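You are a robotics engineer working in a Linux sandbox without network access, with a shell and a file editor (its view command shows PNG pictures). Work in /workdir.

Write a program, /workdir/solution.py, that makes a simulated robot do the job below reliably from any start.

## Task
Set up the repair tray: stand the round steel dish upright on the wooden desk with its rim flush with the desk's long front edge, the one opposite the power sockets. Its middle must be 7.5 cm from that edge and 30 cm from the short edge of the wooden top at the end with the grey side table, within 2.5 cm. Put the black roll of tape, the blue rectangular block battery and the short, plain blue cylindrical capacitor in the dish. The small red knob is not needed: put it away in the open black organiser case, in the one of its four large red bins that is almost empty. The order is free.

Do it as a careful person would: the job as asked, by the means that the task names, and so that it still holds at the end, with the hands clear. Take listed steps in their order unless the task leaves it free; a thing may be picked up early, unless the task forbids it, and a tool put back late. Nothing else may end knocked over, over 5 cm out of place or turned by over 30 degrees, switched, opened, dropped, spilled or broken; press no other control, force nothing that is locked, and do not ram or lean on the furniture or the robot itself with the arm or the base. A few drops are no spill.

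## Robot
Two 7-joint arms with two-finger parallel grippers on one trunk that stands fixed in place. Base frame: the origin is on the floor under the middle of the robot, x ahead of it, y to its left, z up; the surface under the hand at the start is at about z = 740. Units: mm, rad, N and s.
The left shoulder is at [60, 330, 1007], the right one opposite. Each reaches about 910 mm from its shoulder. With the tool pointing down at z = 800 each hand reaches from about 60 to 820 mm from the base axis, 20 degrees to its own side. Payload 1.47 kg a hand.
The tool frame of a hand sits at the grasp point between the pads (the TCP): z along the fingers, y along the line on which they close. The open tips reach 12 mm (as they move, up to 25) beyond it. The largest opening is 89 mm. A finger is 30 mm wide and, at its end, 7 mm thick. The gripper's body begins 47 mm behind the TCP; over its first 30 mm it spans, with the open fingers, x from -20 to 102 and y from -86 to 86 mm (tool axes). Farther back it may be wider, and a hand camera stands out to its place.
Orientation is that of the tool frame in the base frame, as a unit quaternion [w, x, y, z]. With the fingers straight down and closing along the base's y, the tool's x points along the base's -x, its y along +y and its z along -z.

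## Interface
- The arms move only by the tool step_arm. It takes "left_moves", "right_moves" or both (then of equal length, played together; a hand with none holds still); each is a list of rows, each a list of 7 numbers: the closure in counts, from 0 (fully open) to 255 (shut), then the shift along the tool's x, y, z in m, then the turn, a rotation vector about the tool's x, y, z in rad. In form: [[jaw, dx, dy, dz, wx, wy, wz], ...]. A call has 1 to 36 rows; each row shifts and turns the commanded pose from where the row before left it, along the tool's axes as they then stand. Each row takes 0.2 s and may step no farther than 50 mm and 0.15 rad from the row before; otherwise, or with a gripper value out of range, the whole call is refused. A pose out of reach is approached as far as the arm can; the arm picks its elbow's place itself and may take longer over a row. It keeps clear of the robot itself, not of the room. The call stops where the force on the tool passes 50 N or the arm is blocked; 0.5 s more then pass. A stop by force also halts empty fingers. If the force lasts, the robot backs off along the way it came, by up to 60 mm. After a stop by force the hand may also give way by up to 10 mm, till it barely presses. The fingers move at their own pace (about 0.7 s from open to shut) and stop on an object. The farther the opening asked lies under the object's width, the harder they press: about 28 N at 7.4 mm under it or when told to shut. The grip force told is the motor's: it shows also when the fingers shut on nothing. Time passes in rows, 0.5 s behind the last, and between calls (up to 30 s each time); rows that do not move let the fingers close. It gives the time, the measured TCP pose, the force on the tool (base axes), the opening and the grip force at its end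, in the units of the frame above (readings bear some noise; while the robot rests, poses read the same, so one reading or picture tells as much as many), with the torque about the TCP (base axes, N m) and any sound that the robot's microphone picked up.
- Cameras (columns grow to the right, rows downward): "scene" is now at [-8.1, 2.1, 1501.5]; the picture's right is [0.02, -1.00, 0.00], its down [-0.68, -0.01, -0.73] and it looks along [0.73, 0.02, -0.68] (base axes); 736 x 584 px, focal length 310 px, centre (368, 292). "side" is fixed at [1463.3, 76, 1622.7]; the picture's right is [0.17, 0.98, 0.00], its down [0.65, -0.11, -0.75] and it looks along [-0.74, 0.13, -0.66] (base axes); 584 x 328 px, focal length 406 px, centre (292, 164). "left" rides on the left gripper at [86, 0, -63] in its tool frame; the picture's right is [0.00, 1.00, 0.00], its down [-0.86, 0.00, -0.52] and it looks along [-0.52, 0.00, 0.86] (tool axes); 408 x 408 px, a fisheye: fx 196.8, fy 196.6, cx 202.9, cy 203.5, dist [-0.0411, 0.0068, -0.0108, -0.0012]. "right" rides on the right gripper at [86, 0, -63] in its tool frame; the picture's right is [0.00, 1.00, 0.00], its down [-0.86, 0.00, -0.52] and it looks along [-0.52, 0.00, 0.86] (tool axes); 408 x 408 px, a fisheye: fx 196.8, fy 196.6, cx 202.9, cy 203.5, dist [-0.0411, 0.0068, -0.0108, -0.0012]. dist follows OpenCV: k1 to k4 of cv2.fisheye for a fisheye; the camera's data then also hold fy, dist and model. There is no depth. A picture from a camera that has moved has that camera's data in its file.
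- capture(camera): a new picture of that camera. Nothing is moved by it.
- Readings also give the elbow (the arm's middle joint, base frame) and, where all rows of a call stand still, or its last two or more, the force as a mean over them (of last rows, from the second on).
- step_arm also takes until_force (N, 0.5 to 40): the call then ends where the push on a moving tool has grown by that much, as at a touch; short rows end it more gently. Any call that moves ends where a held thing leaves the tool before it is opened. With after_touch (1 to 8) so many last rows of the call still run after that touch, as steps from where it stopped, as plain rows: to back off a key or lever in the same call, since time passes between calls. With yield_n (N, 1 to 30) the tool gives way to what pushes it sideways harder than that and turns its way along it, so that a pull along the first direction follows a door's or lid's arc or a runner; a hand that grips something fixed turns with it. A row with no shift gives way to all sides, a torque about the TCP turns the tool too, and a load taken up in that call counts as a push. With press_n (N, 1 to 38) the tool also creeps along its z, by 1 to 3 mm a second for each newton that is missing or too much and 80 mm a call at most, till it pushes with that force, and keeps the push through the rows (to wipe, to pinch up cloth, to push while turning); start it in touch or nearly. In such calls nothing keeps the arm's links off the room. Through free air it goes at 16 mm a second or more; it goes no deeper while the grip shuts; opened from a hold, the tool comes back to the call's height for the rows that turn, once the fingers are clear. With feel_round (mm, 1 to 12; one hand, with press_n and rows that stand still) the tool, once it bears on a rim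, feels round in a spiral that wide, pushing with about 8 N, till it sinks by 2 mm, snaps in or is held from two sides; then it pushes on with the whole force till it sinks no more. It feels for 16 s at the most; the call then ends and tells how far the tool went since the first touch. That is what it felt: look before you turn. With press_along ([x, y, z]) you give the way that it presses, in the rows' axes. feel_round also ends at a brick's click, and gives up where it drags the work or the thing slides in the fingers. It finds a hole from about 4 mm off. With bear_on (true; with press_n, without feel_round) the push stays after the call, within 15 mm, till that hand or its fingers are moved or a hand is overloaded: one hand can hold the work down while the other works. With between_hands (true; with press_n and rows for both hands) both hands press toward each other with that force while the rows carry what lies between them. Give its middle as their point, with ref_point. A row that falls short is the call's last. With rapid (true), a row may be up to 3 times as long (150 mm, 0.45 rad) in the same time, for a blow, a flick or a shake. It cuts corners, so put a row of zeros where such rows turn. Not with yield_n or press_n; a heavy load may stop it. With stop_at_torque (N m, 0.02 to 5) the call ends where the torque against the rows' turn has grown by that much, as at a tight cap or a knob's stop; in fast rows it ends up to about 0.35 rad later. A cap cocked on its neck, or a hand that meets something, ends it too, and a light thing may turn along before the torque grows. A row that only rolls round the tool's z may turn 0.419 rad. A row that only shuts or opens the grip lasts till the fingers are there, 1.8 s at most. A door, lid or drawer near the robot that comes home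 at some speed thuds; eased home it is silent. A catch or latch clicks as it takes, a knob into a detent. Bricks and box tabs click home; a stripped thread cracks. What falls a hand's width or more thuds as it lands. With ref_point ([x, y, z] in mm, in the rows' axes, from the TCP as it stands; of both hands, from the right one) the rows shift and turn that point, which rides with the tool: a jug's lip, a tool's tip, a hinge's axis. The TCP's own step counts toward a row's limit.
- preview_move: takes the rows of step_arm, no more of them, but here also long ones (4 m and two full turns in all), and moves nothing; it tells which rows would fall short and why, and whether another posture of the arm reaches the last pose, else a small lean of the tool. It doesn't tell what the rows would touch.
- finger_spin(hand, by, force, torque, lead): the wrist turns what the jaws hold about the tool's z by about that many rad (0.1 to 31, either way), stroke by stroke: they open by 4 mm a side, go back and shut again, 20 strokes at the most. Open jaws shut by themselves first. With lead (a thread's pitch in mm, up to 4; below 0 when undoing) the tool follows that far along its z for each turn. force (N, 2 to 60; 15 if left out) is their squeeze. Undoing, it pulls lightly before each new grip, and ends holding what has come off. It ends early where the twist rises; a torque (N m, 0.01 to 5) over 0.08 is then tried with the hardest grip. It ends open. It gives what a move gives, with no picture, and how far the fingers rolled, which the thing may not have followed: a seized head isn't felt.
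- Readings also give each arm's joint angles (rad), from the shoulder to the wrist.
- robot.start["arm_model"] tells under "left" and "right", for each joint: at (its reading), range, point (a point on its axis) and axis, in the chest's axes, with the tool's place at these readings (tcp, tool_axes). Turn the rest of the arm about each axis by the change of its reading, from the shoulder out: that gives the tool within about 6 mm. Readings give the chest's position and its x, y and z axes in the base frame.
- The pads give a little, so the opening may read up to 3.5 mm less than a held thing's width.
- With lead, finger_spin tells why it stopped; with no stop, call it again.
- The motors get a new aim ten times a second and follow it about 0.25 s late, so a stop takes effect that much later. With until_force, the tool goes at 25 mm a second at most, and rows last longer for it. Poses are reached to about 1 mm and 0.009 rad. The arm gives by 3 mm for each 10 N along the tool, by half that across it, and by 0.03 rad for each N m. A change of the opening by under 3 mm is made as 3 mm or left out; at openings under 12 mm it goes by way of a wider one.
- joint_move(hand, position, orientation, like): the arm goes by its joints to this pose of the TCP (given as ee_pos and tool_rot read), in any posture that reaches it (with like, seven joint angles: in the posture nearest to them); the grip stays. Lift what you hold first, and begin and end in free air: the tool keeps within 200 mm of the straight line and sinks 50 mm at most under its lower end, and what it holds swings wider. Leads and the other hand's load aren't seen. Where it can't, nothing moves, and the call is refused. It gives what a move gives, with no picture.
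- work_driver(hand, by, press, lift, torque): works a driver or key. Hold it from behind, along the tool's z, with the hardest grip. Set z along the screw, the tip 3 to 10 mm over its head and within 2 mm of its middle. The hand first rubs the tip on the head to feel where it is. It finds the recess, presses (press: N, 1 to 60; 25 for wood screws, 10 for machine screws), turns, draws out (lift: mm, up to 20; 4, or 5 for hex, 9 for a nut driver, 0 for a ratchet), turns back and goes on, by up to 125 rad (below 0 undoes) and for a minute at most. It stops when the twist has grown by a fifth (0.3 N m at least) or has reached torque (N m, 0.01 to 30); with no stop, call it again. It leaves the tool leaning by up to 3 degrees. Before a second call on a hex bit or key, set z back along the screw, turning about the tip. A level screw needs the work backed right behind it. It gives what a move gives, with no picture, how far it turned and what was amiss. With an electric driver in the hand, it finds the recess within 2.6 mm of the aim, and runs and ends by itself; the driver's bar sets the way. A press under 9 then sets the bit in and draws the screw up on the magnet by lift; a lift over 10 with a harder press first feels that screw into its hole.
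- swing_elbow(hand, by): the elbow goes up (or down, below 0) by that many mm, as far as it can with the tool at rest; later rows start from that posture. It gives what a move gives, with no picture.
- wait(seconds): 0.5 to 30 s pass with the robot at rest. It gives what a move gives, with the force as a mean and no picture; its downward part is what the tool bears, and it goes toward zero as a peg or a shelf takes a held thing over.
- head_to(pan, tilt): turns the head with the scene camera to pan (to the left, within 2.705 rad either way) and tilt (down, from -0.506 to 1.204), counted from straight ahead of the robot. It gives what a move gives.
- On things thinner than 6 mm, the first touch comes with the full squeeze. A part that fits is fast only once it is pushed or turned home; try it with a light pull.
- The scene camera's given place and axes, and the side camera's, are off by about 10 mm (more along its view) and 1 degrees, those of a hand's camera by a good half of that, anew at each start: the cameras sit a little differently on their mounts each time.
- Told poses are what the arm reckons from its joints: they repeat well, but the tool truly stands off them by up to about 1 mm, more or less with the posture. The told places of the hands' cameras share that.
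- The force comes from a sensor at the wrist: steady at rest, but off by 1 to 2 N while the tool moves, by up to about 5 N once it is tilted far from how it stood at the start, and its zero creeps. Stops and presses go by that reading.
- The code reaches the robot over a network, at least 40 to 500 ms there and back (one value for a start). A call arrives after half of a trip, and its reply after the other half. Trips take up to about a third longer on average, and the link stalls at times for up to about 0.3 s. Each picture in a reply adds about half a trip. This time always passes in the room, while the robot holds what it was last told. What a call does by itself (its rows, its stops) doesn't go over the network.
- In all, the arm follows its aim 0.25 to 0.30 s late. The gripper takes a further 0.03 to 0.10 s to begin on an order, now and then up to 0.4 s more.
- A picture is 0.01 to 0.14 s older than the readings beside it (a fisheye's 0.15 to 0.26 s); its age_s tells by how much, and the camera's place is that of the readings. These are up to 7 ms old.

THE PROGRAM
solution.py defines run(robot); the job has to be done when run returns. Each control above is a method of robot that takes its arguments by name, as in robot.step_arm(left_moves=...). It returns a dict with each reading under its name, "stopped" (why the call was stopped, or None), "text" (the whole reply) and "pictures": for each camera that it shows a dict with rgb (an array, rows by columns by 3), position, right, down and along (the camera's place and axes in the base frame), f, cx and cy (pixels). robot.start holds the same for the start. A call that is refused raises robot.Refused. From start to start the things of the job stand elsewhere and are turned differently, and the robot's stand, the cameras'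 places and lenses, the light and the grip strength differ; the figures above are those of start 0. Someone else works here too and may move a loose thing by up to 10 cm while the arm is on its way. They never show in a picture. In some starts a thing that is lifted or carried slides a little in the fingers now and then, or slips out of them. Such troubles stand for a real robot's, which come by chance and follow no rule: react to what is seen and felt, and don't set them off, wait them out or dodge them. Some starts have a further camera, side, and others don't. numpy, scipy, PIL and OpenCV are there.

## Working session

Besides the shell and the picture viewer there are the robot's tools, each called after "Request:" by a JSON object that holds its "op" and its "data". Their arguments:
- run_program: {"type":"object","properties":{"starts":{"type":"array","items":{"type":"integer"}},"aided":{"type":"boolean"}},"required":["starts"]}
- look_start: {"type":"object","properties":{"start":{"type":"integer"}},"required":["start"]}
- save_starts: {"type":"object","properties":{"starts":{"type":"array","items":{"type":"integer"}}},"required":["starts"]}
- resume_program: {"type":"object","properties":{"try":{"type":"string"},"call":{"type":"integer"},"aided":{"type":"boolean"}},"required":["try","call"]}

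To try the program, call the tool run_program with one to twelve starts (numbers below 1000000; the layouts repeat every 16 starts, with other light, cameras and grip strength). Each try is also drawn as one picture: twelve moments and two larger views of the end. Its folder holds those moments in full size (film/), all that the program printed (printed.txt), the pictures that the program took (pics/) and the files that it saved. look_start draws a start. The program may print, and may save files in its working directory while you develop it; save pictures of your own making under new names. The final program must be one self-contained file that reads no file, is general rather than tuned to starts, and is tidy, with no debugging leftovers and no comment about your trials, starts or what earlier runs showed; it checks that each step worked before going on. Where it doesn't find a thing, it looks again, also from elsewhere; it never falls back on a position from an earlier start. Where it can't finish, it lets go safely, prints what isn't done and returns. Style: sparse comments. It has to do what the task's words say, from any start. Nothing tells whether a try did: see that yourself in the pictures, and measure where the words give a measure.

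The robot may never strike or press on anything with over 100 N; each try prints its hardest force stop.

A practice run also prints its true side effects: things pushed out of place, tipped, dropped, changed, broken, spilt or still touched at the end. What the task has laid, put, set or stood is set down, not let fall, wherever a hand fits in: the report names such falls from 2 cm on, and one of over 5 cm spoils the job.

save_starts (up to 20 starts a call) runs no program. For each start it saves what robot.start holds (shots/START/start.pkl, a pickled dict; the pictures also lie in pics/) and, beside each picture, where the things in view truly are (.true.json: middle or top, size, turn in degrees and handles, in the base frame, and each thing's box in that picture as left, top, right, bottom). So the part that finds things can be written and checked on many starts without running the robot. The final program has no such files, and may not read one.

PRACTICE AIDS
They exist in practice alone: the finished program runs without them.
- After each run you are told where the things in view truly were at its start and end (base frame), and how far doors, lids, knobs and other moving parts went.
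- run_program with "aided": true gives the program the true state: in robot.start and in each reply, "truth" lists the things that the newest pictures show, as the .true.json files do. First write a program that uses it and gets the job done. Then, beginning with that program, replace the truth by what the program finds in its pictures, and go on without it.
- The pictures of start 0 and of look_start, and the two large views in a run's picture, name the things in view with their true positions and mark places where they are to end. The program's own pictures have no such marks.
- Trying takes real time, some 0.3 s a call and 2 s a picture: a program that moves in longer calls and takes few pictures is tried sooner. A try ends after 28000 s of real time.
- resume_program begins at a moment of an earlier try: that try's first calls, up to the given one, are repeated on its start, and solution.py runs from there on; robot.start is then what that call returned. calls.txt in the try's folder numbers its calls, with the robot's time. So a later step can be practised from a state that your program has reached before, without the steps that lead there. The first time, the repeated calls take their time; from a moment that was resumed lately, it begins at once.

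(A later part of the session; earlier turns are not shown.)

```bash
cd /workdir && ls && wc -l src/* && cat src/d_job.py
```

```text
build.sh
cam0.py
cams.py
chk.py
core.py
crop.py
ed.py
ev.py
expo.pkl
fixes.pkl
mont.py
pics
runs
sheet.py
shots
solution.py
src
start0
t_all.py
t_cal.py
t_cap.py
t_clut.py
t_cue.py
t_det.py
t_dish.py
t_expo.py
t_in.py
tab.py
v1.py
v2.py
v3.py
v4.py
v5.py
v6.py
view
  224 src/a_vision.py
  364 src/b_things.py
  148 src/c_arm.py
  618 src/d_job.py
   83 src/z_dev.py
 1437 total


# ---------------------------------------------------------------- the job

GOAL = np.array([75.0, 300.0])
CONTENTS = ("tape", "capacitor", "battery")
WORK_AREA = np.array([[-60.0, -60.0], [440.0, 680.0]])
CASE_AREA = np.array([[150.0, -480.0], [750.0, 0.0]])
LOOKOUTS = ((250, 170, 290), (170, 60, 210), (170, 330, 210), (400, 120, 210), (170, 560, 210), (400, 400, 230))
WALL_SLOPE = 0.29
CROSSING = 115.0
EDGE_MARGIN = 85.0


@dataclass
class Grasp:
    arm: Arm
    thing: Thing
    yaw: float
    width: float
    opening: float
    rise: float
    room: float

    def pose_over(self, xy, bottom, yaw):
        """The hand's pose when the thing's bottom is at this height."""
        return pose(xy, bottom + self.rise + tip_length(self.width), yaw)

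    def thing_at(self, p):
        """The thing as it is held with the hand at this pose."""
        bottom = p[2] - self.rise - tip_length(self.width)
        return replace(self.thing, xy=p[:2], yaw=self.thing.yaw + p[3] - self.yaw, base=bottom)

    def boxes(self, bottom):
        """The room for the thing and for the hand that lets go of it."""
        shape = self.thing.shape
        half = shape.half if abs(np.cos(self.yaw - self.thing.yaw)) > 0.7 else shape.half[::-1]
        body = [0, 0, 0, 0, half[0], bottom] if shape.round else [0, 0, *half, 0, bottom]
        return np.vstack([body, hand_boxes(self.width, self.width + 8, bottom + self.rise)])


class Job:
    def __init__(self, robot):
        readings = dict(robot.start)
        self.first_pictures = robot.start["pictures"]
        self.left, self.right = Arm(robot, readings, "left"), Arm(robot, readings, "right")
        self.arm = None
        self.desk = None
        self.bin = None
        self.things = {}
        self.clutter = np.zeros((0, 3))
        self.held = None
        self.lost_at = {}
        self.knob_stowed = False
        self.failures = Counter()

    # ------------------------------------------------------------ getting about

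    def park(self, arm):
        xy = arm.shoulder[:2] + [290, arm.side * 220]
        arm.travel(pose(xy, 1000, arm.bearing(xy) - arm.side * 0.6), 900)

    def use(self, arm):
        """One arm works at a time; the other waits at its side."""
        if self.arm is not arm:
            self.park(self.right if arm is self.left else self.left)
            self.arm = arm
        return arm

    def camera_pose(self, xy, height, yaw):
        return pose(xy - CAMERA_OUT * heading(yaw), self.desk.z + height - CAMERA_BACK, yaw)

    def look_from(self, xy, height, yaws=(0, 0.8, -0.8, 1.6, -1.6), arms=None):
        """A view with a hand's camera over this spot, by the arm in use if it reaches."""
        for arm in arms or sorted((self.left, self.right), key=lambda a: a is not self.arm):
            for yaw in yaws:
                goal = self.camera_pose(xy, height, self.desk.angle + yaw)
                if arm.spare_reach(goal) > 0:
                    self.use(arm).set_opening(FULL_OPENING)
                    arm.travel(goal, self.desk.z + CROSSING)
                    return arm.look()
        return None

    # ------------------------------------------------------------ getting to know the place

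    def get_bearings(self):
        views = [View(picture) for picture in self.first_pictures.values()]
        self.desk = find_desk(views, 740.0, 2) or self.search_desk()
        views = self.calibration_views(self.left, 100)
        self.feel_desk(views)
        views = self.calibrate_camera(self.left, views, 100)
        views += self.calibrate_camera(self.right, self.calibration_views(self.right, 0), 0)
        desk = find_desk(views, self.desk.z, 2)
        if desk is None or np.linalg.norm(desk.corner - self.desk.corner) > 80:
            raise Trouble("the desk's edges are not clear")
        self.desk = desk

    def search_desk(self):
        for arm in (self.left, self.right):
            self.park(arm)
        views = []
        for pan in (0.0, 0.5, -0.5):
            self.left.call("head_to", pan=pan, tilt=0.95)
            views.append(View(self.left.call("capture", camera="scene")["pictures"]["scene"]))
        desk = find_desk(views, 740.0, 2)
        if desk is None:
            raise Trouble("the desk was not found")
        return desk

    def calibration_views(self, arm, along, height=200):
        stations = ((130, 70, -PI / 2), (260, 70, 0), (220, 230, 0), (130, 270, PI / 2))
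        views = [self.look_from(self.desk.place((u, v + along)), height, [yaw], [arm])
                 for u, v, yaw in stations[::-arm.side]]
        return [view for view in views if view]

    def calibrate_camera(self, arm, views, along):
        for _ in range(2):
            fix = calibrate(views, *self.bounds(WORK_AREA), self.desk.z)
            if fix is not None:
                arm.fix = fix
                return views
            views = views + self.calibration_views(arm, along + 30, 175)
        print(f"The {arm.name} camera is used as told: its views of the grain could not be matched.")
        for view in views:
            view.correct(arm.fix)
        return views

    def feel_desk(self, views):
        """Takes the desk's height from a light touch on bare wood."""
        arm, points = self.arm, at_height(self.desk.place(grid((0, 0), (330, 700), 4)), self.desk.z)
        wood = np.sum([view.sample(view.wood, points) > 0.5 for view in views], 0)
        seen = np.sum([view.sees(points) for view in views], 0)
        room = ndimage.distance_transform_edt(np.pad((wood == seen) & (seen > 0), 1))[1:-1, 1:-1] * 4
        merit = np.minimum(room, 70) - np.linalg.norm(points[..., :2] - arm.here()[:2], axis=2) / 50
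        xy = points.reshape(-1, 3)[merit.argmax(), :2]
        arm.set_opening(16)
        level = self.desk.z + tip_length(16)
        above, below = (pose(xy, level + dz, arm.bearing(xy)) for dz in (40, -30))
        arm.travel(above, self.desk.z + CROSSING)
        if not arm.try_move(below, step=3, guard=3):
            raise Trouble("the desk's top was not felt")
        self.desk.z = arm.here()[2] - tip_length(arm.opening)

    def bounds(self, area):
        """The base-frame box around an area of the desk's frame."""
        corners = self.desk.place([[u, v] for u in area[:, 0] for v in area[:, 1]])
        return corners.min(0), corners.max(0)

    def detect(self, view, around=None):
        """What the view shows on the desk, other than what has been put away."""
        low, high = self.bounds(WORK_AREA) if around is None else (around - 170, around + 170)
        found = find_on_desk(view, self.desk, low, high, self.things.get("dish"))
        return {name: thing for name, thing in found.items() if name in self.wanted() and not self.in_dish(name)}

    def wanted(self):
        return ["dish", *CONTENTS] + ["knob"] * (not self.knob_stowed)

    def in_dish(self, name):
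        return name in self.things and self.things[name].base > self.desk.z + DISH_FLOOR / 2

    def contents(self):
        return [thing for name, thing in self.things.items() if self.in_dish(name)]

    def missing(self):
        """The things that are still worth looking for."""
        return [name for name in self.wanted() if self.failures["find " + name] < 3
                and not (name in self.things and (self.things[name].quality > 0.7 or self.in_dish(name)))]

    def keep_best(self, things):
        for thing in things:
            if thing and (thing.name not in self.things or thing.quality > self.things[thing.name].quality):
                self.things[thing.name] = thing

    def survey(self):
        """Finds all things anew; for missing ones it looks from further places, and at last in the dish."""
        expected, old_dish, overview = self.contents(), self.things.get("dish"), None
        self.things = {}
        for u, v, height in LOOKOUTS:
            view = self.look_from(self.desk.place((u, v)), height)
            if view is None:
                continue
            overview = overview or view
            self.keep_best(self.detect(view).values())
            if expected and "dish" in self.things:
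                self.check_contents(expected, old_dish)
                expected = []
            if not self.missing():
                break
        for view in self.views_into_dish() if self.missing() and "dish" in self.things else ():
            for name in self.missing():
                self.keep_best([find_in_dish(view, self.things["dish"], name, self.contents())])
            if not self.missing():
                break
        self.failures.update("find " + name for name in self.wanted() if name not in self.things)
        if overview:
            self.note_clutter(overview)

    def views_into_dish(self):
        for height, shift in ((200, (20, 0)), (180, (35, 40)), (180, (35, -40))):
            view = self.look_from(self.desk.place(self.desk.local(self.things["dish"].xy) + shift), height)
            dish = view and find_dish(view, self.desk, self.things["dish"].xy - 130, self.things["dish"].xy + 130)
            if dish:
                self.things["dish"] = replace(dish, quality=1.0)
                yield view

    def check_contents(self, expected, old_dish):
        """Takes over those of the things put into the dish that are seen to be there."""
        for view in self.views_into_dish():
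            dish = self.things["dish"]
            for thing in [replace(thing, xy=thing.xy + dish.xy - old_dish.xy) for thing in expected]:
                seen = not self.in_dish(thing.name) and find_in_dish(view, dish, thing.name, self.contents(), thing.xy)
                if seen:
                    stands = seen.shape is thing.shape and seen.shape.label == "standing"
                    self.things[thing.name] = thing if stands and np.linalg.norm(seen.xy - thing.xy) < 12 else seen
            if len(self.contents()) == len(expected):
                return

    def note_clutter(self, view):
        """Whatever else lies on the desk, such as test leads, as low obstacles."""
        known = view.outline([solid for thing in self.things.values() for solid in thing.solids()])
        other = view.valid & shrunk(~known, 4) & ((view.wood < 0.4) | (blur(view.light, 5) - view.light > 0.45))
        places = self.desk.place(grid((10, 10), WORK_AREA[1], 3))
        taken = view.sample(other, at_height(places, self.desk.z)) > 0.5
        labels, _ = ndimage.label(ndimage.binary_dilation(taken, iterations=2))
        long = [k + 1 for k, box in enumerate(ndimage.find_objects(labels)) if max(labels[box].shape) > 25]
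        self.clutter = at_height(places[taken & np.isin(labels, long)], self.desk.z + 10)

    def sight(self, name, view):
        """Notes what a close look at a thing shows; returns whether the thing was seen."""
        old = self.things[name]
        found = self.detect(view, old.xy)
        if self.in_dish(name):
            others = [thing for thing in self.contents() if thing is not old]
            found[name] = find_in_dish(view, self.things["dish"], name, others)
        self.things.update({key: thing for key, thing in found.items()
                            if thing and (key == name or (key != "dish" and thing.quality > 0.85))})
        return bool(found.get(name))

    def obstacles(self, *but):
        return np.vstack([self.clutter] + [thing.points() for name, thing in self.things.items() if name not in but])

    # ------------------------------------------------------------ picking and placing

    def plan_grasp(self, arm, thing, keep=None):
        """The grasp with the most room around the fingers; `keep` is a yaw to stay near."""
        obstacles, shape = self.obstacles(thing.name), thing.shape
        rise = max(shape.height - 27, 5.0 if thing.name == "knob" else 2.5)
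        bearing, best = arm.bearing(thing.xy), None
        keep = bearing if keep is None else keep
        for rank, (turn, width) in enumerate(shape.grips):
            yaws = keep + np.arange(-15, 16) * PI / 18 if shape.round else thing.yaw + turn + np.arange(-3, 4) * PI
            for yaw in yaws[abs(yaws - bearing) < 2.2]:
                for margin in (14, 10, 7):
                    opening = min(width + 2 * margin, FULL_OPENING)
                    room = clearance(hand_boxes(width, opening, thing.base + rise), thing.xy, yaw, obstacles)
                    grasp = Grasp(arm, thing, yaw, width, opening, rise, room)
                    merit = min(room, 12) + 0.5 * margin - 3 * rank - 1.5 * abs(yaw - keep)
                    hover = grasp.pose_over(thing.xy, self.desk.z + 60, yaw)
                    if arm.spare_reach(hover) > 0 and (best is None or merit > best[0]):
                        best = merit, grasp

    def pick(self, arm, name):
        """Closes in on a thing, looking again after each step, and lifts it away from the desk's edges."""
        self.use(arm)
        grasp, hover = None, np.full(6, np.inf)
        for _ in range(5):
            thing = self.things[name]
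            grasp = self.plan_grasp(arm, thing, grasp and grasp.yaw)
            if grasp is None:
                raise Trouble(f"the {name} is out of reach")
            last, hover = hover, pose(thing.xy, self.hover_height(thing), grasp.yaw)
            if np.linalg.norm(hover[:3] - last[:3]) < 10 and abs(hover[3] - last[3]) < 0.25:
                break
            arm.set_opening(FULL_OPENING)
            arm.travel(hover, hover[2] if np.linalg.norm(hover[:2] - last[:2]) < 30 else self.desk.z + CROSSING)
            if not self.sight(name, self.look()):
                view = self.look_from(thing.xy + 30 * heading(self.desk.angle), 200, arms=[arm])
                if view is None or not self.sight(name, view):
                    raise Trouble(f"the {name} is not where it was")
        else:
            raise Trouble(f"the {name} gives no steady sighting")
        if grasp.room < -3 * self.failures[name]:
            raise Trouble(f"there is no room to grip the {name}")

        arm.set_opening(grasp.opening)
        arm.move(hover, hover, hover)
        arm.move(grasp.pose_over(thing.xy, thing.base, grasp.yaw), step=5, guard=4)
        arm.work_fingers(0)
        if abs(arm.opening + 1 - grasp.width) > 6:
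            raise Trouble(f"the fingers missed the {name} (opening {arm.opening} mm)")
        self.held = grasp
        del self.things[name]
        self.carry((self.desk.place(np.maximum(self.desk.local(thing.xy), EDGE_MARGIN)), grasp.yaw))
        return grasp

    def hover_height(self, thing):
        obstacles = self.obstacles()
< truncated lines 341-351 >
...toms = []
        for x, y, _ in path:
            near = np.linalg.norm(obstacles[:, :2] - (x, y), axis=1) < grasp.width / 2 + 55
            u, v = self.desk.local(np.array([x, y]))
            least = BIN_RIM if u > 290 or v < 0 else 12
            bottoms.append(max(obstacles[near, 2].max(initial=0), self.desk.z + least) + 15)
        arm.move(*[grasp.pose_over(p[:2], bottom, p[2]) for p, bottom in zip(path, bottoms)], step=36)
        self.check_held()

    def holding(self):
        return self.held is not None and self.arm.opening > 0.5 * self.held.width

    def check_held(self):
        if not self.holding():
            raise Trouble(f"the {self.held.thing.name} slipped out")

    def look(self):
        return self.arm.look(self.held and self.held.thing_at(self.arm.here()))

    def set_down(self, xy, bottom, yaw):
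        """Lowers the held thing until it rests and lets go. Keeps it and returns False if something is in the way."""
        grasp, arm = self.held, self.arm
        goal = grasp.pose_over(xy, bottom, yaw)
        self.carry((xy, yaw))
        arm.try_move(goal, step=4, guard=2.5)
        self.check_held()
        short = arm.here()[2] - goal[2]
        if short > 13:
            self.clutter = np.vstack([self.clutter, at_height(xy + circle(6, 6), bottom + short)])
            return False
        self.things[grasp.thing.name] = grasp.thing_at(goal)
        self.release()
        return True

    def release(self):
        self.arm.work_fingers(self.arm.opening + 9)
        self.held = None
        self.lift_clear()

    def lift_clear(self):
        here = self.arm.here()
        self.arm.move(backed_off(here, max(0, self.desk.z + CROSSING - here[2])), step=20)

    def plan_in_dish(self, grasp):
        """A place and turn in the dish with room for the fingers that leaves room for what is still to come."""
        dish, arm, floor = self.things["dish"], grasp.arm, self.desk.z + DISH_FLOOR
        obstacles, boxes = self.obstacles(), grasp.boxes(floor)
        obstacles = obstacles[(obstacles[:, 2] > floor) & (np.linalg.norm(obstacles[:, :2] - dish.xy, axis=1) < 150)]
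        spots = dish.xy + np.vstack([circle(r, int(r * 0.8) + 1) for r in (0, 10, 17, 21, 25, 30, 34, 38)])
        free = np.linalg.norm(spots[:, None] - obstacles[:, :2], axis=2).min(1)
        to_come = [name for name in CONTENTS if name != grasp.thing.name and not self.in_dish(name)]
        now, best = arm.here()[3], None
        for xy, own in zip(spots, free):
            if own < min(grasp.thing.shape.half):
                continue
            left_over = np.minimum(free, np.linalg.norm(spots - xy, axis=1) - max(grasp.thing.shape.half)).max()
            for yaw in arm.bearing(xy) + np.arange(-8, 9) * PI / 12:
                room = clearance(boxes, xy, yaw, obstacles)
                merit = (min(room, 6) + 0.25 * left_over if to_come else min(room, 12)) - 0.5 * abs(yaw - now)
                if (best is None or merit > best[0]) and arm.spare_reach(grasp.pose_over(xy, floor + 55, yaw)) > 0:
                    best = merit, room, xy, yaw
        if best is None or best[1] < -2:
            raise Trouble(f"there is no room in the dish for the {grasp.thing.name}")
        return best[2:]

    def see_dish(self):
        """Looks for the dish from where the hand is, else from higher up; returns how far it has shifted."""
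        old = self.things["dish"].xy
        dish = find_dish(self.look(), self.desk, old - 130, old + 130, 0.42)
        if dish is None:
            yaw = self.arm.here()[3]
            self.arm.travel(self.camera_pose(old + 40 * heading(yaw), 230, yaw), self.desk.z + CROSSING)
            dish = find_dish(self.look(), self.desk, old - 130, old + 130, 0.5)
        if dish is None:
            raise Trouble("the dish is not where it was")
        for thing in self.contents():
            thing.xy = thing.xy + dish.xy - old
        self.things["dish"] = dish
        return dish.xy - old

    def put_in_dish(self, arm, name):
        grasp = self.pick(arm, name)
        for _ in range(5):
            xy, yaw = self.plan_in_dish(grasp)
            self.carry((xy, yaw))
            shift = self.see_dish()
            if np.linalg.norm(shift) < 6 and self.set_down(xy + shift, self.desk.z + DISH_FLOOR, yaw):
                return
        raise Trouble(f"no free place for the {name} was found in the dish")

    def free_spot(self, grasp, near, arms):
        """A bare spot of the desk, away from the dish's goal, that these arms reach."""
        obstacles = self.obstacles()
        spots = self.desk.place(grid((50, 50), (300, 560), 15).reshape(-1, 2))
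        room = np.linalg.norm(spots[:, None] - obstacles[:, :2], axis=2).min(1, initial=200)
        room = np.minimum(room, np.linalg.norm(spots - self.desk.place(GOAL), axis=1) - DISH_RADIUS)
        reach = np.min([[arm.spare_reach(grasp.pose_over(xy, self.desk.z + 60, arm.bearing(xy))) for xy in spots]
                        for arm in arms], axis=0)
        way = np.linalg.norm(spots - near, axis=1)
        return spots[np.argmax(np.minimum(room, grasp.width / 2 + 45) + np.minimum(reach, 30) - way / 20)]

    def put_on_desk(self, arms):
        arm = self.arm
        for _ in range(2):
            xy = self.free_spot(self.held, arm.here()[:2], arms)
            yaw = arm.bearing(xy) + np.clip(arm.here()[3] - arm.bearing(xy), -1.8, 1.8)
            if self.set_down(xy, self.desk.z, yaw):
                return
        raise Trouble(f"the {self.held.thing.name} meets something above the desk")

    # ------------------------------------------------------------ the knob

    def locate_bin(self):
        for u, v, yaws in ((340, -130, (2.3, 2.0, 1.6)), (430, -200, (0, 0.5)), (260, -240, (2.3, -2.3, 1.6))):
            view = self.look_from(self.desk.place((u, v)), 260, yaws, [self.right])
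            self.bin = view and find_bin(view, self.desk, *CASE_AREA)
            if self.bin:
                return
        raise Trouble("the almost empty bin was not found")

    def knob_spot(self, aside=0.0):
        """In the bin's near half, which the wires of the next bin leave free."""
        middle, angle, _ = self.bin
        return middle + turn2(angle) @ [-10, aside], angle

    def stow_knob(self):
        self.locate_bin()
        self.pick(self.right, "knob")
        xy, yaw = self.knob_spot()
        self.carry((self.desk.place((self.desk.local(xy)[0] - 45, 20)), yaw), (xy, yaw))
        for aside in (0, 0, 12, -12):
            middle = self.desk.local(self.bin[0])
            self.bin = find_bin(self.look(), self.desk, middle - 170, middle + 170)
            if self.bin is None:
                raise Trouble("the bin is not where it was")
            planned, (xy, yaw) = xy, self.knob_spot(aside)
            if np.linalg.norm(xy - planned) < 30 and self.set_down(xy, self.desk.z + BIN_FLOOR, yaw):
                self.knob_stowed = True
                return
            self.carry((xy, yaw))
        raise Trouble("no free place for the knob was found in the bin")

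    # ------------------------------------------------------------ the dish

    def rim_pose(self, centre, angle, turn):
        """The left hand pinching the dish's sloping wall, in the direction `angle` from its middle."""
        out = heading(angle)
        yaw = angle + turn
        yaw -= 2 * PI * np.round((yaw - self.left.bearing(centre)) / (2 * PI))
        return pose(centre + 72.3 * out, self.desk.z + 42.5, yaw, WALL_SLOPE * np.array([-out[1], out[0]]))

    def plan_rim_grip(self, goal, keep=None):
        dish, everything = self.things["dish"], self.obstacles("dish")
        around = self.obstacles("dish", *[thing.name for thing in self.contents()])
        boxes, best = hand_boxes(0, 30, self.desk.z + 14), None
        for angle in np.arange(24) * PI / 12:
            for turn in (-PI / 2, PI / 2):
                start = self.rim_pose(dish.xy, angle, turn)
                room = min(clearance(boxes, dish.xy + 68 * heading(angle), start[3], everything),
                           clearance(boxes, goal + 68 * heading(angle), start[3], around))
                reach = min(map(self.left.spare_reach, (start, start + np.r_[goal - dish.xy, 0, 0, 0, 0])))
                merit = min(room, 15) + min(reach, 120) / 20 + 4 * ((angle, turn) == keep)
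                if reach > 10 and room > -self.failures["dish"] and (best is None or merit > best[0]):
                    best = merit, angle, turn
        if best is None:
            raise Trouble("there is no room to grip the dish")
        return best[1:]

    def in_the_way(self, goal, margin=0.0):
        """The things on the desk that the dish would run into, or come to stand within `margin` of."""
        way, names = np.linspace(self.things["dish"].xy, goal, 20), []
        for name, thing in self.things.items():
            gaps = np.linalg.norm(way[:, None] - thing.points()[:, :2], axis=2).min(1) - DISH_RADIUS
            if name != "dish" and not self.in_dish(name) and (gaps.min() < min(gaps[0] - 1, 8) or gaps[-1] < margin):
                names.append(name)
        return names

    def move_dish(self, goal):
        arm, grip = self.use(self.left), None
        arm.set_opening(30)
        for _ in range(4):
            grip = self.plan_rim_grip(goal, grip)
            arm.travel(backed_off(self.rim_pose(self.things["dish"].xy, *grip), 55), self.desk.z + CROSSING)
            if np.linalg.norm(self.see_dish()) < 6:
                break
        else:
            raise Trouble("the dish gives no steady sighting")
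        if self.in_the_way(goal):
            raise Trouble("something is in the dish's way")
        hold = self.rim_pose(self.things["dish"].xy, *grip)
        rest, lift = hold + np.r_[goal - self.things["dish"].xy, 0, 0, 0, 0], np.array([0, 0, 14, 0, 0, 0])
        arm.move(backed_off(hold, 40))
        arm.move(hold, step=5, guard=3)
        arm.work_fingers(0)
        if not 1.5 < arm.opening < 12:
            raise Trouble("the fingers missed the dish")
        arm.move(hold + lift, step=7)
        arm.move(rest + lift, step=15)
        arm.try_move(rest, step=3, guard=6)
        arm.work_fingers(26)
        self.lift_clear()

    def shift_dish_from(self, xy):
        """Moves the dish away from a place beside it, to see or reach what lies there."""
        dish = self.things["dish"]
        spots = [spot for spot in self.desk.place(grid((80, 190), (200, 500), 15).reshape(-1, 2))
                 if np.linalg.norm(spot - xy) > DISH_RADIUS + 60 and (spot - dish.xy) @ (xy - dish.xy) < 0
                 and not self.in_the_way(spot, 10)]
        if not spots:
            raise Trouble("there is no room to shift the dish")
        self.move_dish(min(spots, key=lambda spot: np.linalg.norm(spot - dish.xy) - 0.5 * np.linalg.norm(spot - xy)))

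    # ------------------------------------------------------------ the whole

    def dish_offset(self):
        return np.linalg.norm(self.things["dish"].xy - self.desk.place(GOAL)) if "dish" in self.things else np.inf

    def undone(self):
        names = [name for name in CONTENTS if not self.in_dish(name)]
        return ["knob"] * (not self.knob_stowed) + ["dish"] * int(self.dish_offset() > 8) + names

    def next_step(self):
        """The most promising step now, as (name, action), or None."""
        steps = [(merit - rank - 2.5 * max(self.failures[name] - 1, 0), name, action)
                 for rank, name in enumerate(self.undone()) if self.failures[name] < 6
                 for merit, action in self.ways_to_do(name)]
        return max(steps, key=lambda step: step[0])[1:] if steps else None

    def beside_dish(self, xy):
        return "dish" in self.things and np.linalg.norm(xy - self.things["dish"].xy) < DISH_RADIUS + 55

    def ways_to_do(self, name):
        """The actions that bring a thing nearer to its place, each with its merit."""
        if name not in self.things:
            if name in self.lost_at and self.beside_dish(self.lost_at[name]) and self.failures["find " + name] == 1:
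                yield 10, partial(self.shift_dish_from, self.lost_at[name])
        elif name == "dish":
            goal = self.desk.place(GOAL)
            if not self.in_the_way(goal):
                yield -30 * bool(self.in_the_way(goal, 30)), partial(self.move_dish, goal)
        elif name == "knob" or "dish" in self.things:
            thing = self.things[name]
            if self.beside_dish(thing.xy) and not self.in_dish(name):
                yield 3 * self.failures[name] - 6, partial(self.shift_dish_from, thing.xy)
            for arm, other in ((self.left, self.right), (self.right, self.left)):
                grasp = self.plan_grasp(arm, thing)
                if grasp is None:
                    continue
                merit = min(grasp.room - 5, 0) + 0.1 * (arm is self.left)
                if name == "knob":
                    arrives, action = arm is self.right, self.stow_knob
                else:
                    xy = self.things["dish"].xy
                    arrives = arm.spare_reach(grasp.pose_over(xy, self.desk.z + 70, arm.bearing(xy))) > 30
                    action = partial(self.put_in_dish, arm, name)
                yield (merit, action) if arrives else (merit - 20, partial(self.pass_on, arm, other, name))

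    def pass_on(self, arm, other, name):
        """Moves a thing to where the other arm can take it."""
        self.pick(arm, name)
        self.put_on_desk([arm, other])

    def let_go(self):
        """Sets down whatever is held and lifts the hand clear."""
        arm = self.arm
        if self.holding():
            attempt(self.put_on_desk, [arm])
        if self.holding():
            arm.try_move(self.held.pose_over(arm.here()[:2], self.desk.z, arm.here()[3]), step=4, guard=3)
        elif self.held:
            self.lost_at[self.held.thing.name] = arm.here()[:2]
        self.held = None
        if arm.jaw == 255:
            arm.work_fingers(arm.opening + 16)
        self.lift_clear()

    def work(self):
        self.get_bearings()
        for _ in range(24):
            name = "survey"
            try:
                self.survey()
                step = self.next_step()
                if step:
                    name, action = step
                    action()
                elif all(name in self.things for name in self.missing()):
                    return
            except Trouble as trouble:
                print("Trouble:", trouble)
                self.failures[name] += 1
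                attempt(self.let_go)


def attempt(action, *arguments):
    try:
        action(*arguments)
    except Trouble as trouble:
        print("Trouble:", trouble)


def run(robot):
    job = Job(robot)
    attempt(job.work)
    if job.arm:
        attempt(job.park, job.arm)
    if job.undone():
        print("Not done:", ", ".join(job.undone()))
    else:
        print(f"Done; the dish is {job.dish_offset():.0f} mm from its place.")
```

```bash
cd /workdir && cat src/b_things.py
```

```text
# ---------------------------------------------------------------- things

DISH_RADIUS, DISH_HEIGHT, DISH_FLOOR_RADIUS, DISH_FLOOR = 74.0, 42.0, 62.0, 14.0
BIN_HALF, BIN_RIM, BIN_FLOOR = np.array([40.0, 53.0]), 48.0, 4.0


def circle(radius, count=24):
    return radius * heading(np.arange(count) * 2 * PI / count).T


def block(length, width, height):
    return np.array([[x * length / 2, y * width / 2, z * height] for x in (-1, 1) for y in (-1, 1) for z in (0, 1)])


def drum(radius, low, high):
    return np.vstack([at_height(circle(radius), low), at_height(circle(radius), high)])


def roller(radius, start, end, axis_height):
    return drum(radius, start, end)[:, ::-1] + [0, 0, axis_height]


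@dataclass(frozen=True)
class Shape:
    """One way in which a thing can rest. A grip is (turn from the thing's x axis to the tool's, width)."""
    label: str
    solids: tuple
    half: tuple
    height: float
    grips: tuple
    round: bool = False
    odds: float = 1.0


SHAPES = {
    "dish": [Shape("upright", (np.vstack([drum(62, 12, 13), drum(75, 40, 42)]),), (75, 75), 42, (), True)],
    "tape": [Shape("flat", (drum(31, 0, 19),), (31, 31), 19, ((0, 62),), True),
             Shape("on edge", (roller(31, -9.5, 9.5, 31),), (9.5, 31), 62, ((PI / 2, 19),))],
    "battery": [Shape("standing", (block(25.5, 16.5, 45.5),), (13, 9), 48, ((0, 17.5), (PI / 2, 26))),
                Shape("flat", (block(45, 25.5, 17),), (26, 13), 17.5, ((0, 26), (PI / 2, 48)), odds=0.92),
                Shape("on edge", (block(45, 16.5, 26),), (26, 9), 26, ((0, 17.5), (PI / 2, 48)), odds=0.92)],
    "capacitor": [Shape("lying", (roller(8, -13, 13, 8),), (24, 8), 16, ((0, 16),)),
                  Shape("standing", (drum(8, 0, 26),), (8, 8), 38, ((0, 16),), True, 0.85)],
    "knob": [Shape("skirt up", (drum(7.5, 0, 14), drum(10, 14, 17)), (10, 10), 17, ((0, 20),), True),
             Shape("skirt down", (drum(7.5, 3, 17), drum(10, 0, 3)), (10, 10), 17, ((0, 15),), True, 0.95),
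             Shape("lying", (roller(7.5, -8.5, 5.5, 8.5), roller(10, 5.5, 8.5, 10)), (10, 10), 20, ((0, 20),),
                   odds=0.9)],
}
COLOUR_SHARE = {"battery": 0.2, "capacitor": 0.5, "knob": 0.7}
LEAST_QUALITY = {"battery": 0.5, "capacitor": 0.5, "knob": 0.62}
SURE_IN_DISH = 0.65


@dataclass
class Thing:
    name: str
    shape: Shape
    xy: np.ndarray
    yaw: float
    base: float
    quality: float = 1.0
    score: float = 0.0

    def solids(self):
        return [np.c_[s[:, :2] @ turn2(self.yaw).T + self.xy, s[:, 2] + self.base] for s in self.shape.solids]

    def kept_within(self, dish):
        """The thing, drawn towards the dish's middle as far as it would reach into the wall."""
        excess = np.linalg.norm(np.vstack(self.solids())[:, :2] - dish.xy, axis=1).max() - DISH_FLOOR_RADIUS - 3
        out = self.xy - dish.xy
        return replace(self, xy=self.xy - out * excess / np.linalg.norm(out)) if excess > 0 else self

    def points(self):
        """Points on its top, as an obstacle."""
        if self.name == "dish":
            rings = ((75, 42), (71, 42), (67, 30), (63, 18))
            return np.vstack([at_height(circle(r, 90) + self.xy, self.base + z) for r, z in rings])
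        half = np.array(self.shape.half, float)
        if self.shape.round:
            flat = np.vstack([circle(half[0] * k, 12 + int(1.5 * half[0] * k)) for k in (1, 0.7, 0.35)])
        else:
            flat = np.stack(np.meshgrid(*[np.linspace(-h, h, int(h / 2) + 2) for h in half]), -1).reshape(-1, 2)
        # Seen from aside, a standing battery can pass for a lying one.
        tallest = SHAPES["battery"][0] if self.name == "battery" else self.shape
        return at_height(flat @ turn2(self.yaw).T + self.xy, self.base + tallest.height)


@dataclass
class Desk:
    """Its frame starts at the front corner by the side table: u leads away from the front edge, v along it."""
    corner: np.ndarray
    angle: float
    z: float

    def place(self, uv):
        return self.corner + np.asarray(uv, float) @ turn2(self.angle).T

    def local(self, xy):
        return (xy - self.corner) @ turn2(self.angle)

    def holds(self, xy, margin=0.0):
        return (self.local(xy) > margin).all(-1)

    def pixels(self, view, margin=3.0):
        """Where the view looks at the top or at something in front of it."""
        return self.holds(view.on_plane(np.moveaxis(np.indices(view.valid.shape)[::-1], 0, -1), self.z), margin)


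def find_desk(views, z, witnesses):
    """The desk, from the two straight borders of the largest area that so many views show as wood."""
    points = at_height(grid((100, -600), (900, 900), 2), z)
    wood = np.sum([view.sample(view.wood * ~view.white, points) > 0.5 for view in views], 0) >= witnesses
    seen = shrunk(np.sum([view.sees(points) for view in views], 0) >= witnesses, 5)
    labels, count = ndimage.label(opened(wood, 4))
    if count == 0:
        return None
    wood = labels == 1 + np.bincount(labels.ravel())[1:].argmax()
    columns, rows = np.flatnonzero(wood.any(0)), np.flatnonzero(wood.any(1))
    borders = [(wood.argmax(0)[columns], columns), (rows, wood.argmax(1)[rows])]
    borders = [points[cells][seen[cells], :2] - 1 for cells in borders]
    if min(map(len, borders)) < 50:
        return None

    def straight_part(border, direction):
        offsets = np.sort(border @ direction)
        counts = np.searchsorted(offsets, offsets + 4) - np.arange(len(offsets))
        first = counts.argmax()
        return counts[first], offsets[first:first + counts[first]].mean()

    angles = np.radians(np.arange(-30, 30, 0.2))
    lines = np.array([[straight_part(b, heading(a + k * PI / 2)) for k, b in enumerate(borders)] for a in angles])
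    best = ndimage.gaussian_filter1d(lines[..., 0].sum(1), 2).argmax()
    if lines[best, :, 0].min() < 50:
        return None
    return Desk(turn2(angles[best]) @ lines[best, :, 1], angles[best], z)


def find_ring(view, channel, usable, low, high, z, radii, full, step=2.0, least_seen=0.67):
    """The middle of the circle on which `channel` is most surely higher at radii[0] than at radii[1].

    Returns it with the share of the circle that shows this contrast."""
    pad = int(max(radii) / step) + 1
    points = at_height(grid(np.array(low) - pad * step, np.array(high) + pad * step, step), z)
    values, seen = view.sample(channel, points), view.sample(usable, points) > 0.99
    rows, columns = values.shape[0] - 2 * pad, values.shape[1] - 2 * pad
    votes, counted = np.zeros((2, rows, columns))
    for direction in circle(1 / step, 36):
        a, b = (np.s_[i:i + rows, j:j + columns] for i, j in (np.rint(direction * r).astype(int) + pad for r in radii))
        both = seen[a] & seen[b]
        votes += ramp(values[a] - values[b], 0.2 * full, full) * both
        counted += both
    share = blur(votes / np.maximum(counted, 36 * least_seen), 0.8)
    i, j = np.unravel_index(share.argmax(), share.shape)
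    return points[i + pad, j + pad, :2], share[i, j]


def sharpen_ring(view, channel, xy, z, radii, full):
    rings = np.array([circle(r, 120) for r in radii])

    def contrast(centre):
        points = at_height(rings + centre, z)
        a, b = view.sample(channel, points)
        return -np.mean(np.clip(a - b, 0, 1.5 * full) * seen)

    seen = shrunk(view.sees(at_height(rings + xy, z)), 3).all(0)
    return minimize(contrast, xy, method="Nelder-Mead",
                    options={"initial_simplex": xy + circle(2, 3), "xatol": 0.1, "fatol": 1e-4}).x


def find_dish(view, desk, low, high, least_seen=0.6):
    """The dish, by its rim: grey steel inside, wood outside."""
    z, channel, usable = desk.z + DISH_HEIGHT - 1, view.warm - view.pink, view.valid & desk.pixels(view)
    xy, share = find_ring(view, channel, usable, low, high, z, (DISH_RADIUS + 4, DISH_RADIUS - 4), 0.3, 2.0, least_seen)
    if share < 0.65 or not desk.holds(xy):
        return None
    xy = sharpen_ring(view, channel, xy, z, (DISH_RADIUS + 2.5, DISH_RADIUS - 2.5), 0.3)
    return Thing("dish", SHAPES["dish"][0], xy, 0.0, desk.z, share)


def find_tape(view, base, low, high):
    """A roll that lies flat, by its pale card core inside the black ring."""
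    shape = SHAPES["tape"][0]
    z, channel = base + shape.height, view.light + view.warm
    xy, share = find_ring(view, channel, view.valid, low, high, z, (18.3, 25), 0.7, step=1.5)
    xy = sharpen_ring(view, channel, xy, z, (18.3, 22.5), 1.0)
    ring = at_height(circle(25.5, 36) + xy, z)
    black = view.sample((view.light < -0.3) & (view.warm < -0.15) & (view.green < 0.5), ring) > 0.5
    if share < 0.7 or black.sum() < 0.8 * view.sees(ring).sum():
        return None
    return Thing("tape", shape, xy, 0.0, base, share)


@dataclass
class Cues:
    """Per pixel: support for a thing being there (-1 to 1), its own colour, and what must not border on it."""
    support: np.ndarray
    colour: np.ndarray
    foreign: np.ndarray

    def without(self, mask):
        return Cues(np.where(mask, np.minimum(self.support, -0.2), self.support), self.colour * ~mask,
                    self.foreign * ~mask)


class Outline:
    """Fits the outline of a thing that rests at height `base` to the cues around a seed."""

    HALF, STEP = 75.0, 0.75

    def __init__(self, view, cues, seed, base):
        self.eye, self.base, self.seed, self.origin = view.place, base, seed, seed - self.HALF
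        points = at_height(grid(self.origin, seed + self.HALF, self.STEP), base)
        self.seen = view.sees(points)
        self.support = blur(view.sample(cues.support, points) * self.seen, 1.3)
        self.colour, self.foreign = view.sample(cues.colour, points), view.sample(cues.foreign, points)

    def draw(self, thing):
        mask = np.zeros(self.support.shape, np.uint8)
        for corners in thing.solids():
            spread = (self.eye[2] - self.base) / (self.eye[2] - corners[:, 2:])
            cells = (self.eye[:2] + (corners[:, :2] - self.eye[:2]) * spread - self.origin) / self.STEP
            cv2.fillConvexPoly(mask, cv2.convexHull(np.rint(cells[:, ::-1] * 16).astype(np.int32)), 1, cv2.LINE_8, 4)
        return mask

    def fit(self, name, shape, dish):
        def posed(x):
            thing = Thing(name, shape, x[:2], x[2] / 15, self.base)
            return thing.kept_within(dish) if dish else thing

        def cost(x):
            mask = self.draw(posed(x))
            return -cv2.mean(self.support, mask)[0] * cv2.countNonZero(mask)

        feet = [self.seed + (self.eye[:2] - self.seed) * k * shape.height / (self.eye[2] - self.base) for k in (0.5, 1)]
        yaws = [0] if shape.round else np.arange(6) * PI / (3 if name == "knob" else 6)
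        results = []
        for yaw in yaws:
            x = min((np.array([*(foot + shift), 15 * yaw]) for foot in feet for shift in [0, *circle(7, 6)]), key=cost)
            simplex = x + np.vstack([np.zeros(3), 3 * np.eye(3)])
            results.append(minimize(cost, x, method="Nelder-Mead",
                                    options={"initial_simplex": simplex, "xatol": 0.2, "fatol": 2.0, "maxfev": 100}))
        thing = posed(min(results, key=lambda result: result.fun).x)
        mask = self.draw(thing)
        inside = (mask > 0) & self.seen
        around = (cv2.dilate(mask, disc(9)) > cv2.dilate(mask, disc(3))) & self.seen
        if inside.sum() <= 0.75 * mask.sum() or not around.any():
            thing.quality = 0.0
            return thing
        coloured = min(1.0, self.colour[inside].mean() / COLOUR_SHARE[name])
        thing.quality = coloured * ramp(self.support[inside], -0.5, 0.3).mean() - self.foreign[around].mean()
        thing.score = thing.quality ** 3 * inside.sum() * shape.odds
        return thing


def find_solid(view, name, cues, base, low, high, allowed, dish=None):
    """The best allowed fit of a thing, resting at height `base`, to any compact blob of its colour."""
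    radius, longest = (5, 70) if name == "knob" else (3, 130)
    blobs = view.sample(cues.colour * view.valid, at_height(grid(low, high), base)) > 0.5
    blobs = opened(closed(blobs, 2), radius)
    _, _, stats, middles = cv2.connectedComponentsWithStats(blobs.astype(np.uint8))
    outlines = [Outline(view, cues, low + middle[::-1], base)
                for middle, box in zip(middles[1:], stats[1:]) if np.hypot(*box[2:4]) < longest]
    fits = [outline.fit(name, shape, dish) for outline in outlines for shape in SHAPES[name]]
    return max((thing for thing in fits if thing.quality > LEAST_QUALITY[name] and allowed(thing)),
               key=lambda thing: thing.score, default=None)


def cues_on_wood(view, bare):
    """The battery's sides look dull, not blue; against bare wood that counts for it as well."""
    blue = np.where(bare, ramp(-view.warm, 0.5, 0.75), ramp(-view.warm, 0.65, 0.85)) * view.plain
    tint = np.maximum(ramp(-view.warm, 0.2, 0.45), ramp(-view.warm, 0.03, 0.2) * ramp(view.light, -0.3, -0.6))
    dull = closed(tint * view.plain * (1 - view.red), 2)
    support = blue + (1 - blue) * (dull * np.where(bare, 1.7, 0.95 * ramp(view.light, -0.1, -0.6)) - 1)
    foreign = np.where(bare, (1 - view.wood) * (1 - view.red) + view.green, blue)
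    return {"battery": Cues(support, blue, foreign),
            "capacitor": Cues(support, closed(view.deep_blue, 7), foreign),
            "knob": Cues(2 * view.red - 1, view.red, np.where(bare, 1 - view.wood, view.red) + view.green)}


def cues_on_steel(view, dish):
    """Highlights on the steel are brighter than the things, and their mirror images in the wall are darker."""
    steel = np.median(view.warm[view.outline(dish.solids())])
    lit = ramp(view.light, -1.1, -0.8)
    blue = closed(ramp(steel - view.warm - np.maximum(view.light - 0.3, 0), 0.15, 0.3) * view.plain * lit, 5)
    deep_blue = closed(view.deep_blue * lit, 7)
    support = 2 * np.maximum(blue, deep_blue) - lit
    return {"battery": Cues(support, blue, blue),
            "capacitor": Cues(support, deep_blue, blue),
            "knob": Cues(2 * view.red * lit - 1, view.red * lit, view.red * lit)}


def solids_of(things):
    return [solid for thing in things if thing for solid in thing.solids()]


def dish_space(dish):
    """The dish with the room that its contents may take."""
    return dish.solids() + [drum(55, 40, 64) + [*dish.xy, dish.base]] if dish else []


def find_on_desk(view, desk, low, high, known_dish=None):
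    """The things of the job that stand on the desk between two corners, as far as the view shows them."""
    dish = find_dish(view, desk, low, high)
    view = view.without(dish_space(dish or known_dish))

    def allowed(thing):
        return desk.holds(thing.xy, -5) and np.linalg.norm(thing.xy - view.place[:2]) < 1.2 * (view.place[2] - desk.z)

    tape = find_tape(view, desk.z, low, high)
    tape = tape if tape and allowed(tape) else None
    bare = desk.pixels(view) & ~grown(view.outline(solids_of([tape])), 2)
    cues = cues_on_wood(view, bare)

    def find(name, beside=None):
        left = cues[name].without(grown(view.outline(solids_of([beside])), 2) | ~desk.pixels(view, -50))
        return find_solid(view, name, left, desk.z, low, high, allowed)

    battery, capacitor = find("battery"), find("capacitor")
    blues = max([battery, find("capacitor", battery)], [capacitor, find("battery", capacitor)],
                key=lambda pair: sum(thing.score for thing in pair if thing))
    return {thing.name: thing for thing in (dish, tape, *blues, find("knob")) if thing}


def find_in_dish(view, dish, name, others, near=None):
    """A thing in the dish, beside the others known to be there; near an expected place a weaker fit will do."""
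    view, floor = copy(view), dish.base + DISH_FLOOR
    view.read_colours(on_wood=False)
    if name == "tape":
        return find_tape(view, floor, dish.xy - 36, dish.xy + 37)

    def allowed(thing):
        if near is not None and np.linalg.norm(thing.xy - near) < 25:
            return True
        return thing.quality > SURE_IN_DISH

    elsewhere = ~view.outline(dish_space(dish)) | grown(view.outline(solids_of(others)), 2)
    cues = cues_on_steel(view, dish)[name].without(elsewhere)
    return find_solid(view, name, cues, floor, dish.xy - 100, dish.xy + 100, allowed, dish)


def find_bin(view, desk, low, high):
    """The large bin that shows the most bare red, between two corners in the desk's frame: middle, turn, red share."""
    best = None
    for angle in np.radians([-8, -4, 0, 4, 8]):
        middle = (np.array(low) + high) / 2
        places = desk.place(middle + (grid(low, high) - middle) @ turn2(angle).T)
        points = at_height(places, desk.z + BIN_RIM)
        red = view.sample(view.red * ramp(view.warm, 0.1, 0.4) * view.valid, points)
        shine = view.sample(np.log(view.rgb[..., 0] + 6.0), points)
        ridge = np.clip(blur(shine, 1) - blur(shine, 3.5), -0.15, 0.15) / 0.15
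        size = (2 * BIN_HALF).astype(int) + 1
        inner, frame = np.zeros((2, *size), np.float32)
        inner[3:-3, 3:-3] = 1
        cv2.rectangle(frame, (1, 1), (size[1] - 2, size[0] - 2), 1)
        share, seen, rim = (cv2.filter2D(m, -1, k / k.sum(), borderType=cv2.BORDER_CONSTANT)
                            for m, k in ((red, inner), (view.sample(view.valid, points), inner), (ridge * red, frame)))
        share /= np.maximum(seen, 0.7)
        score = share + 0.3 * rim
        cell = np.unravel_index(score.argmax(), score.shape)
        if best is None or score[cell] > best[0]:
            best = score[cell], places[cell], desk.angle + angle, share[cell]
    return best[1:] if best[3] > 0.75 else None
```

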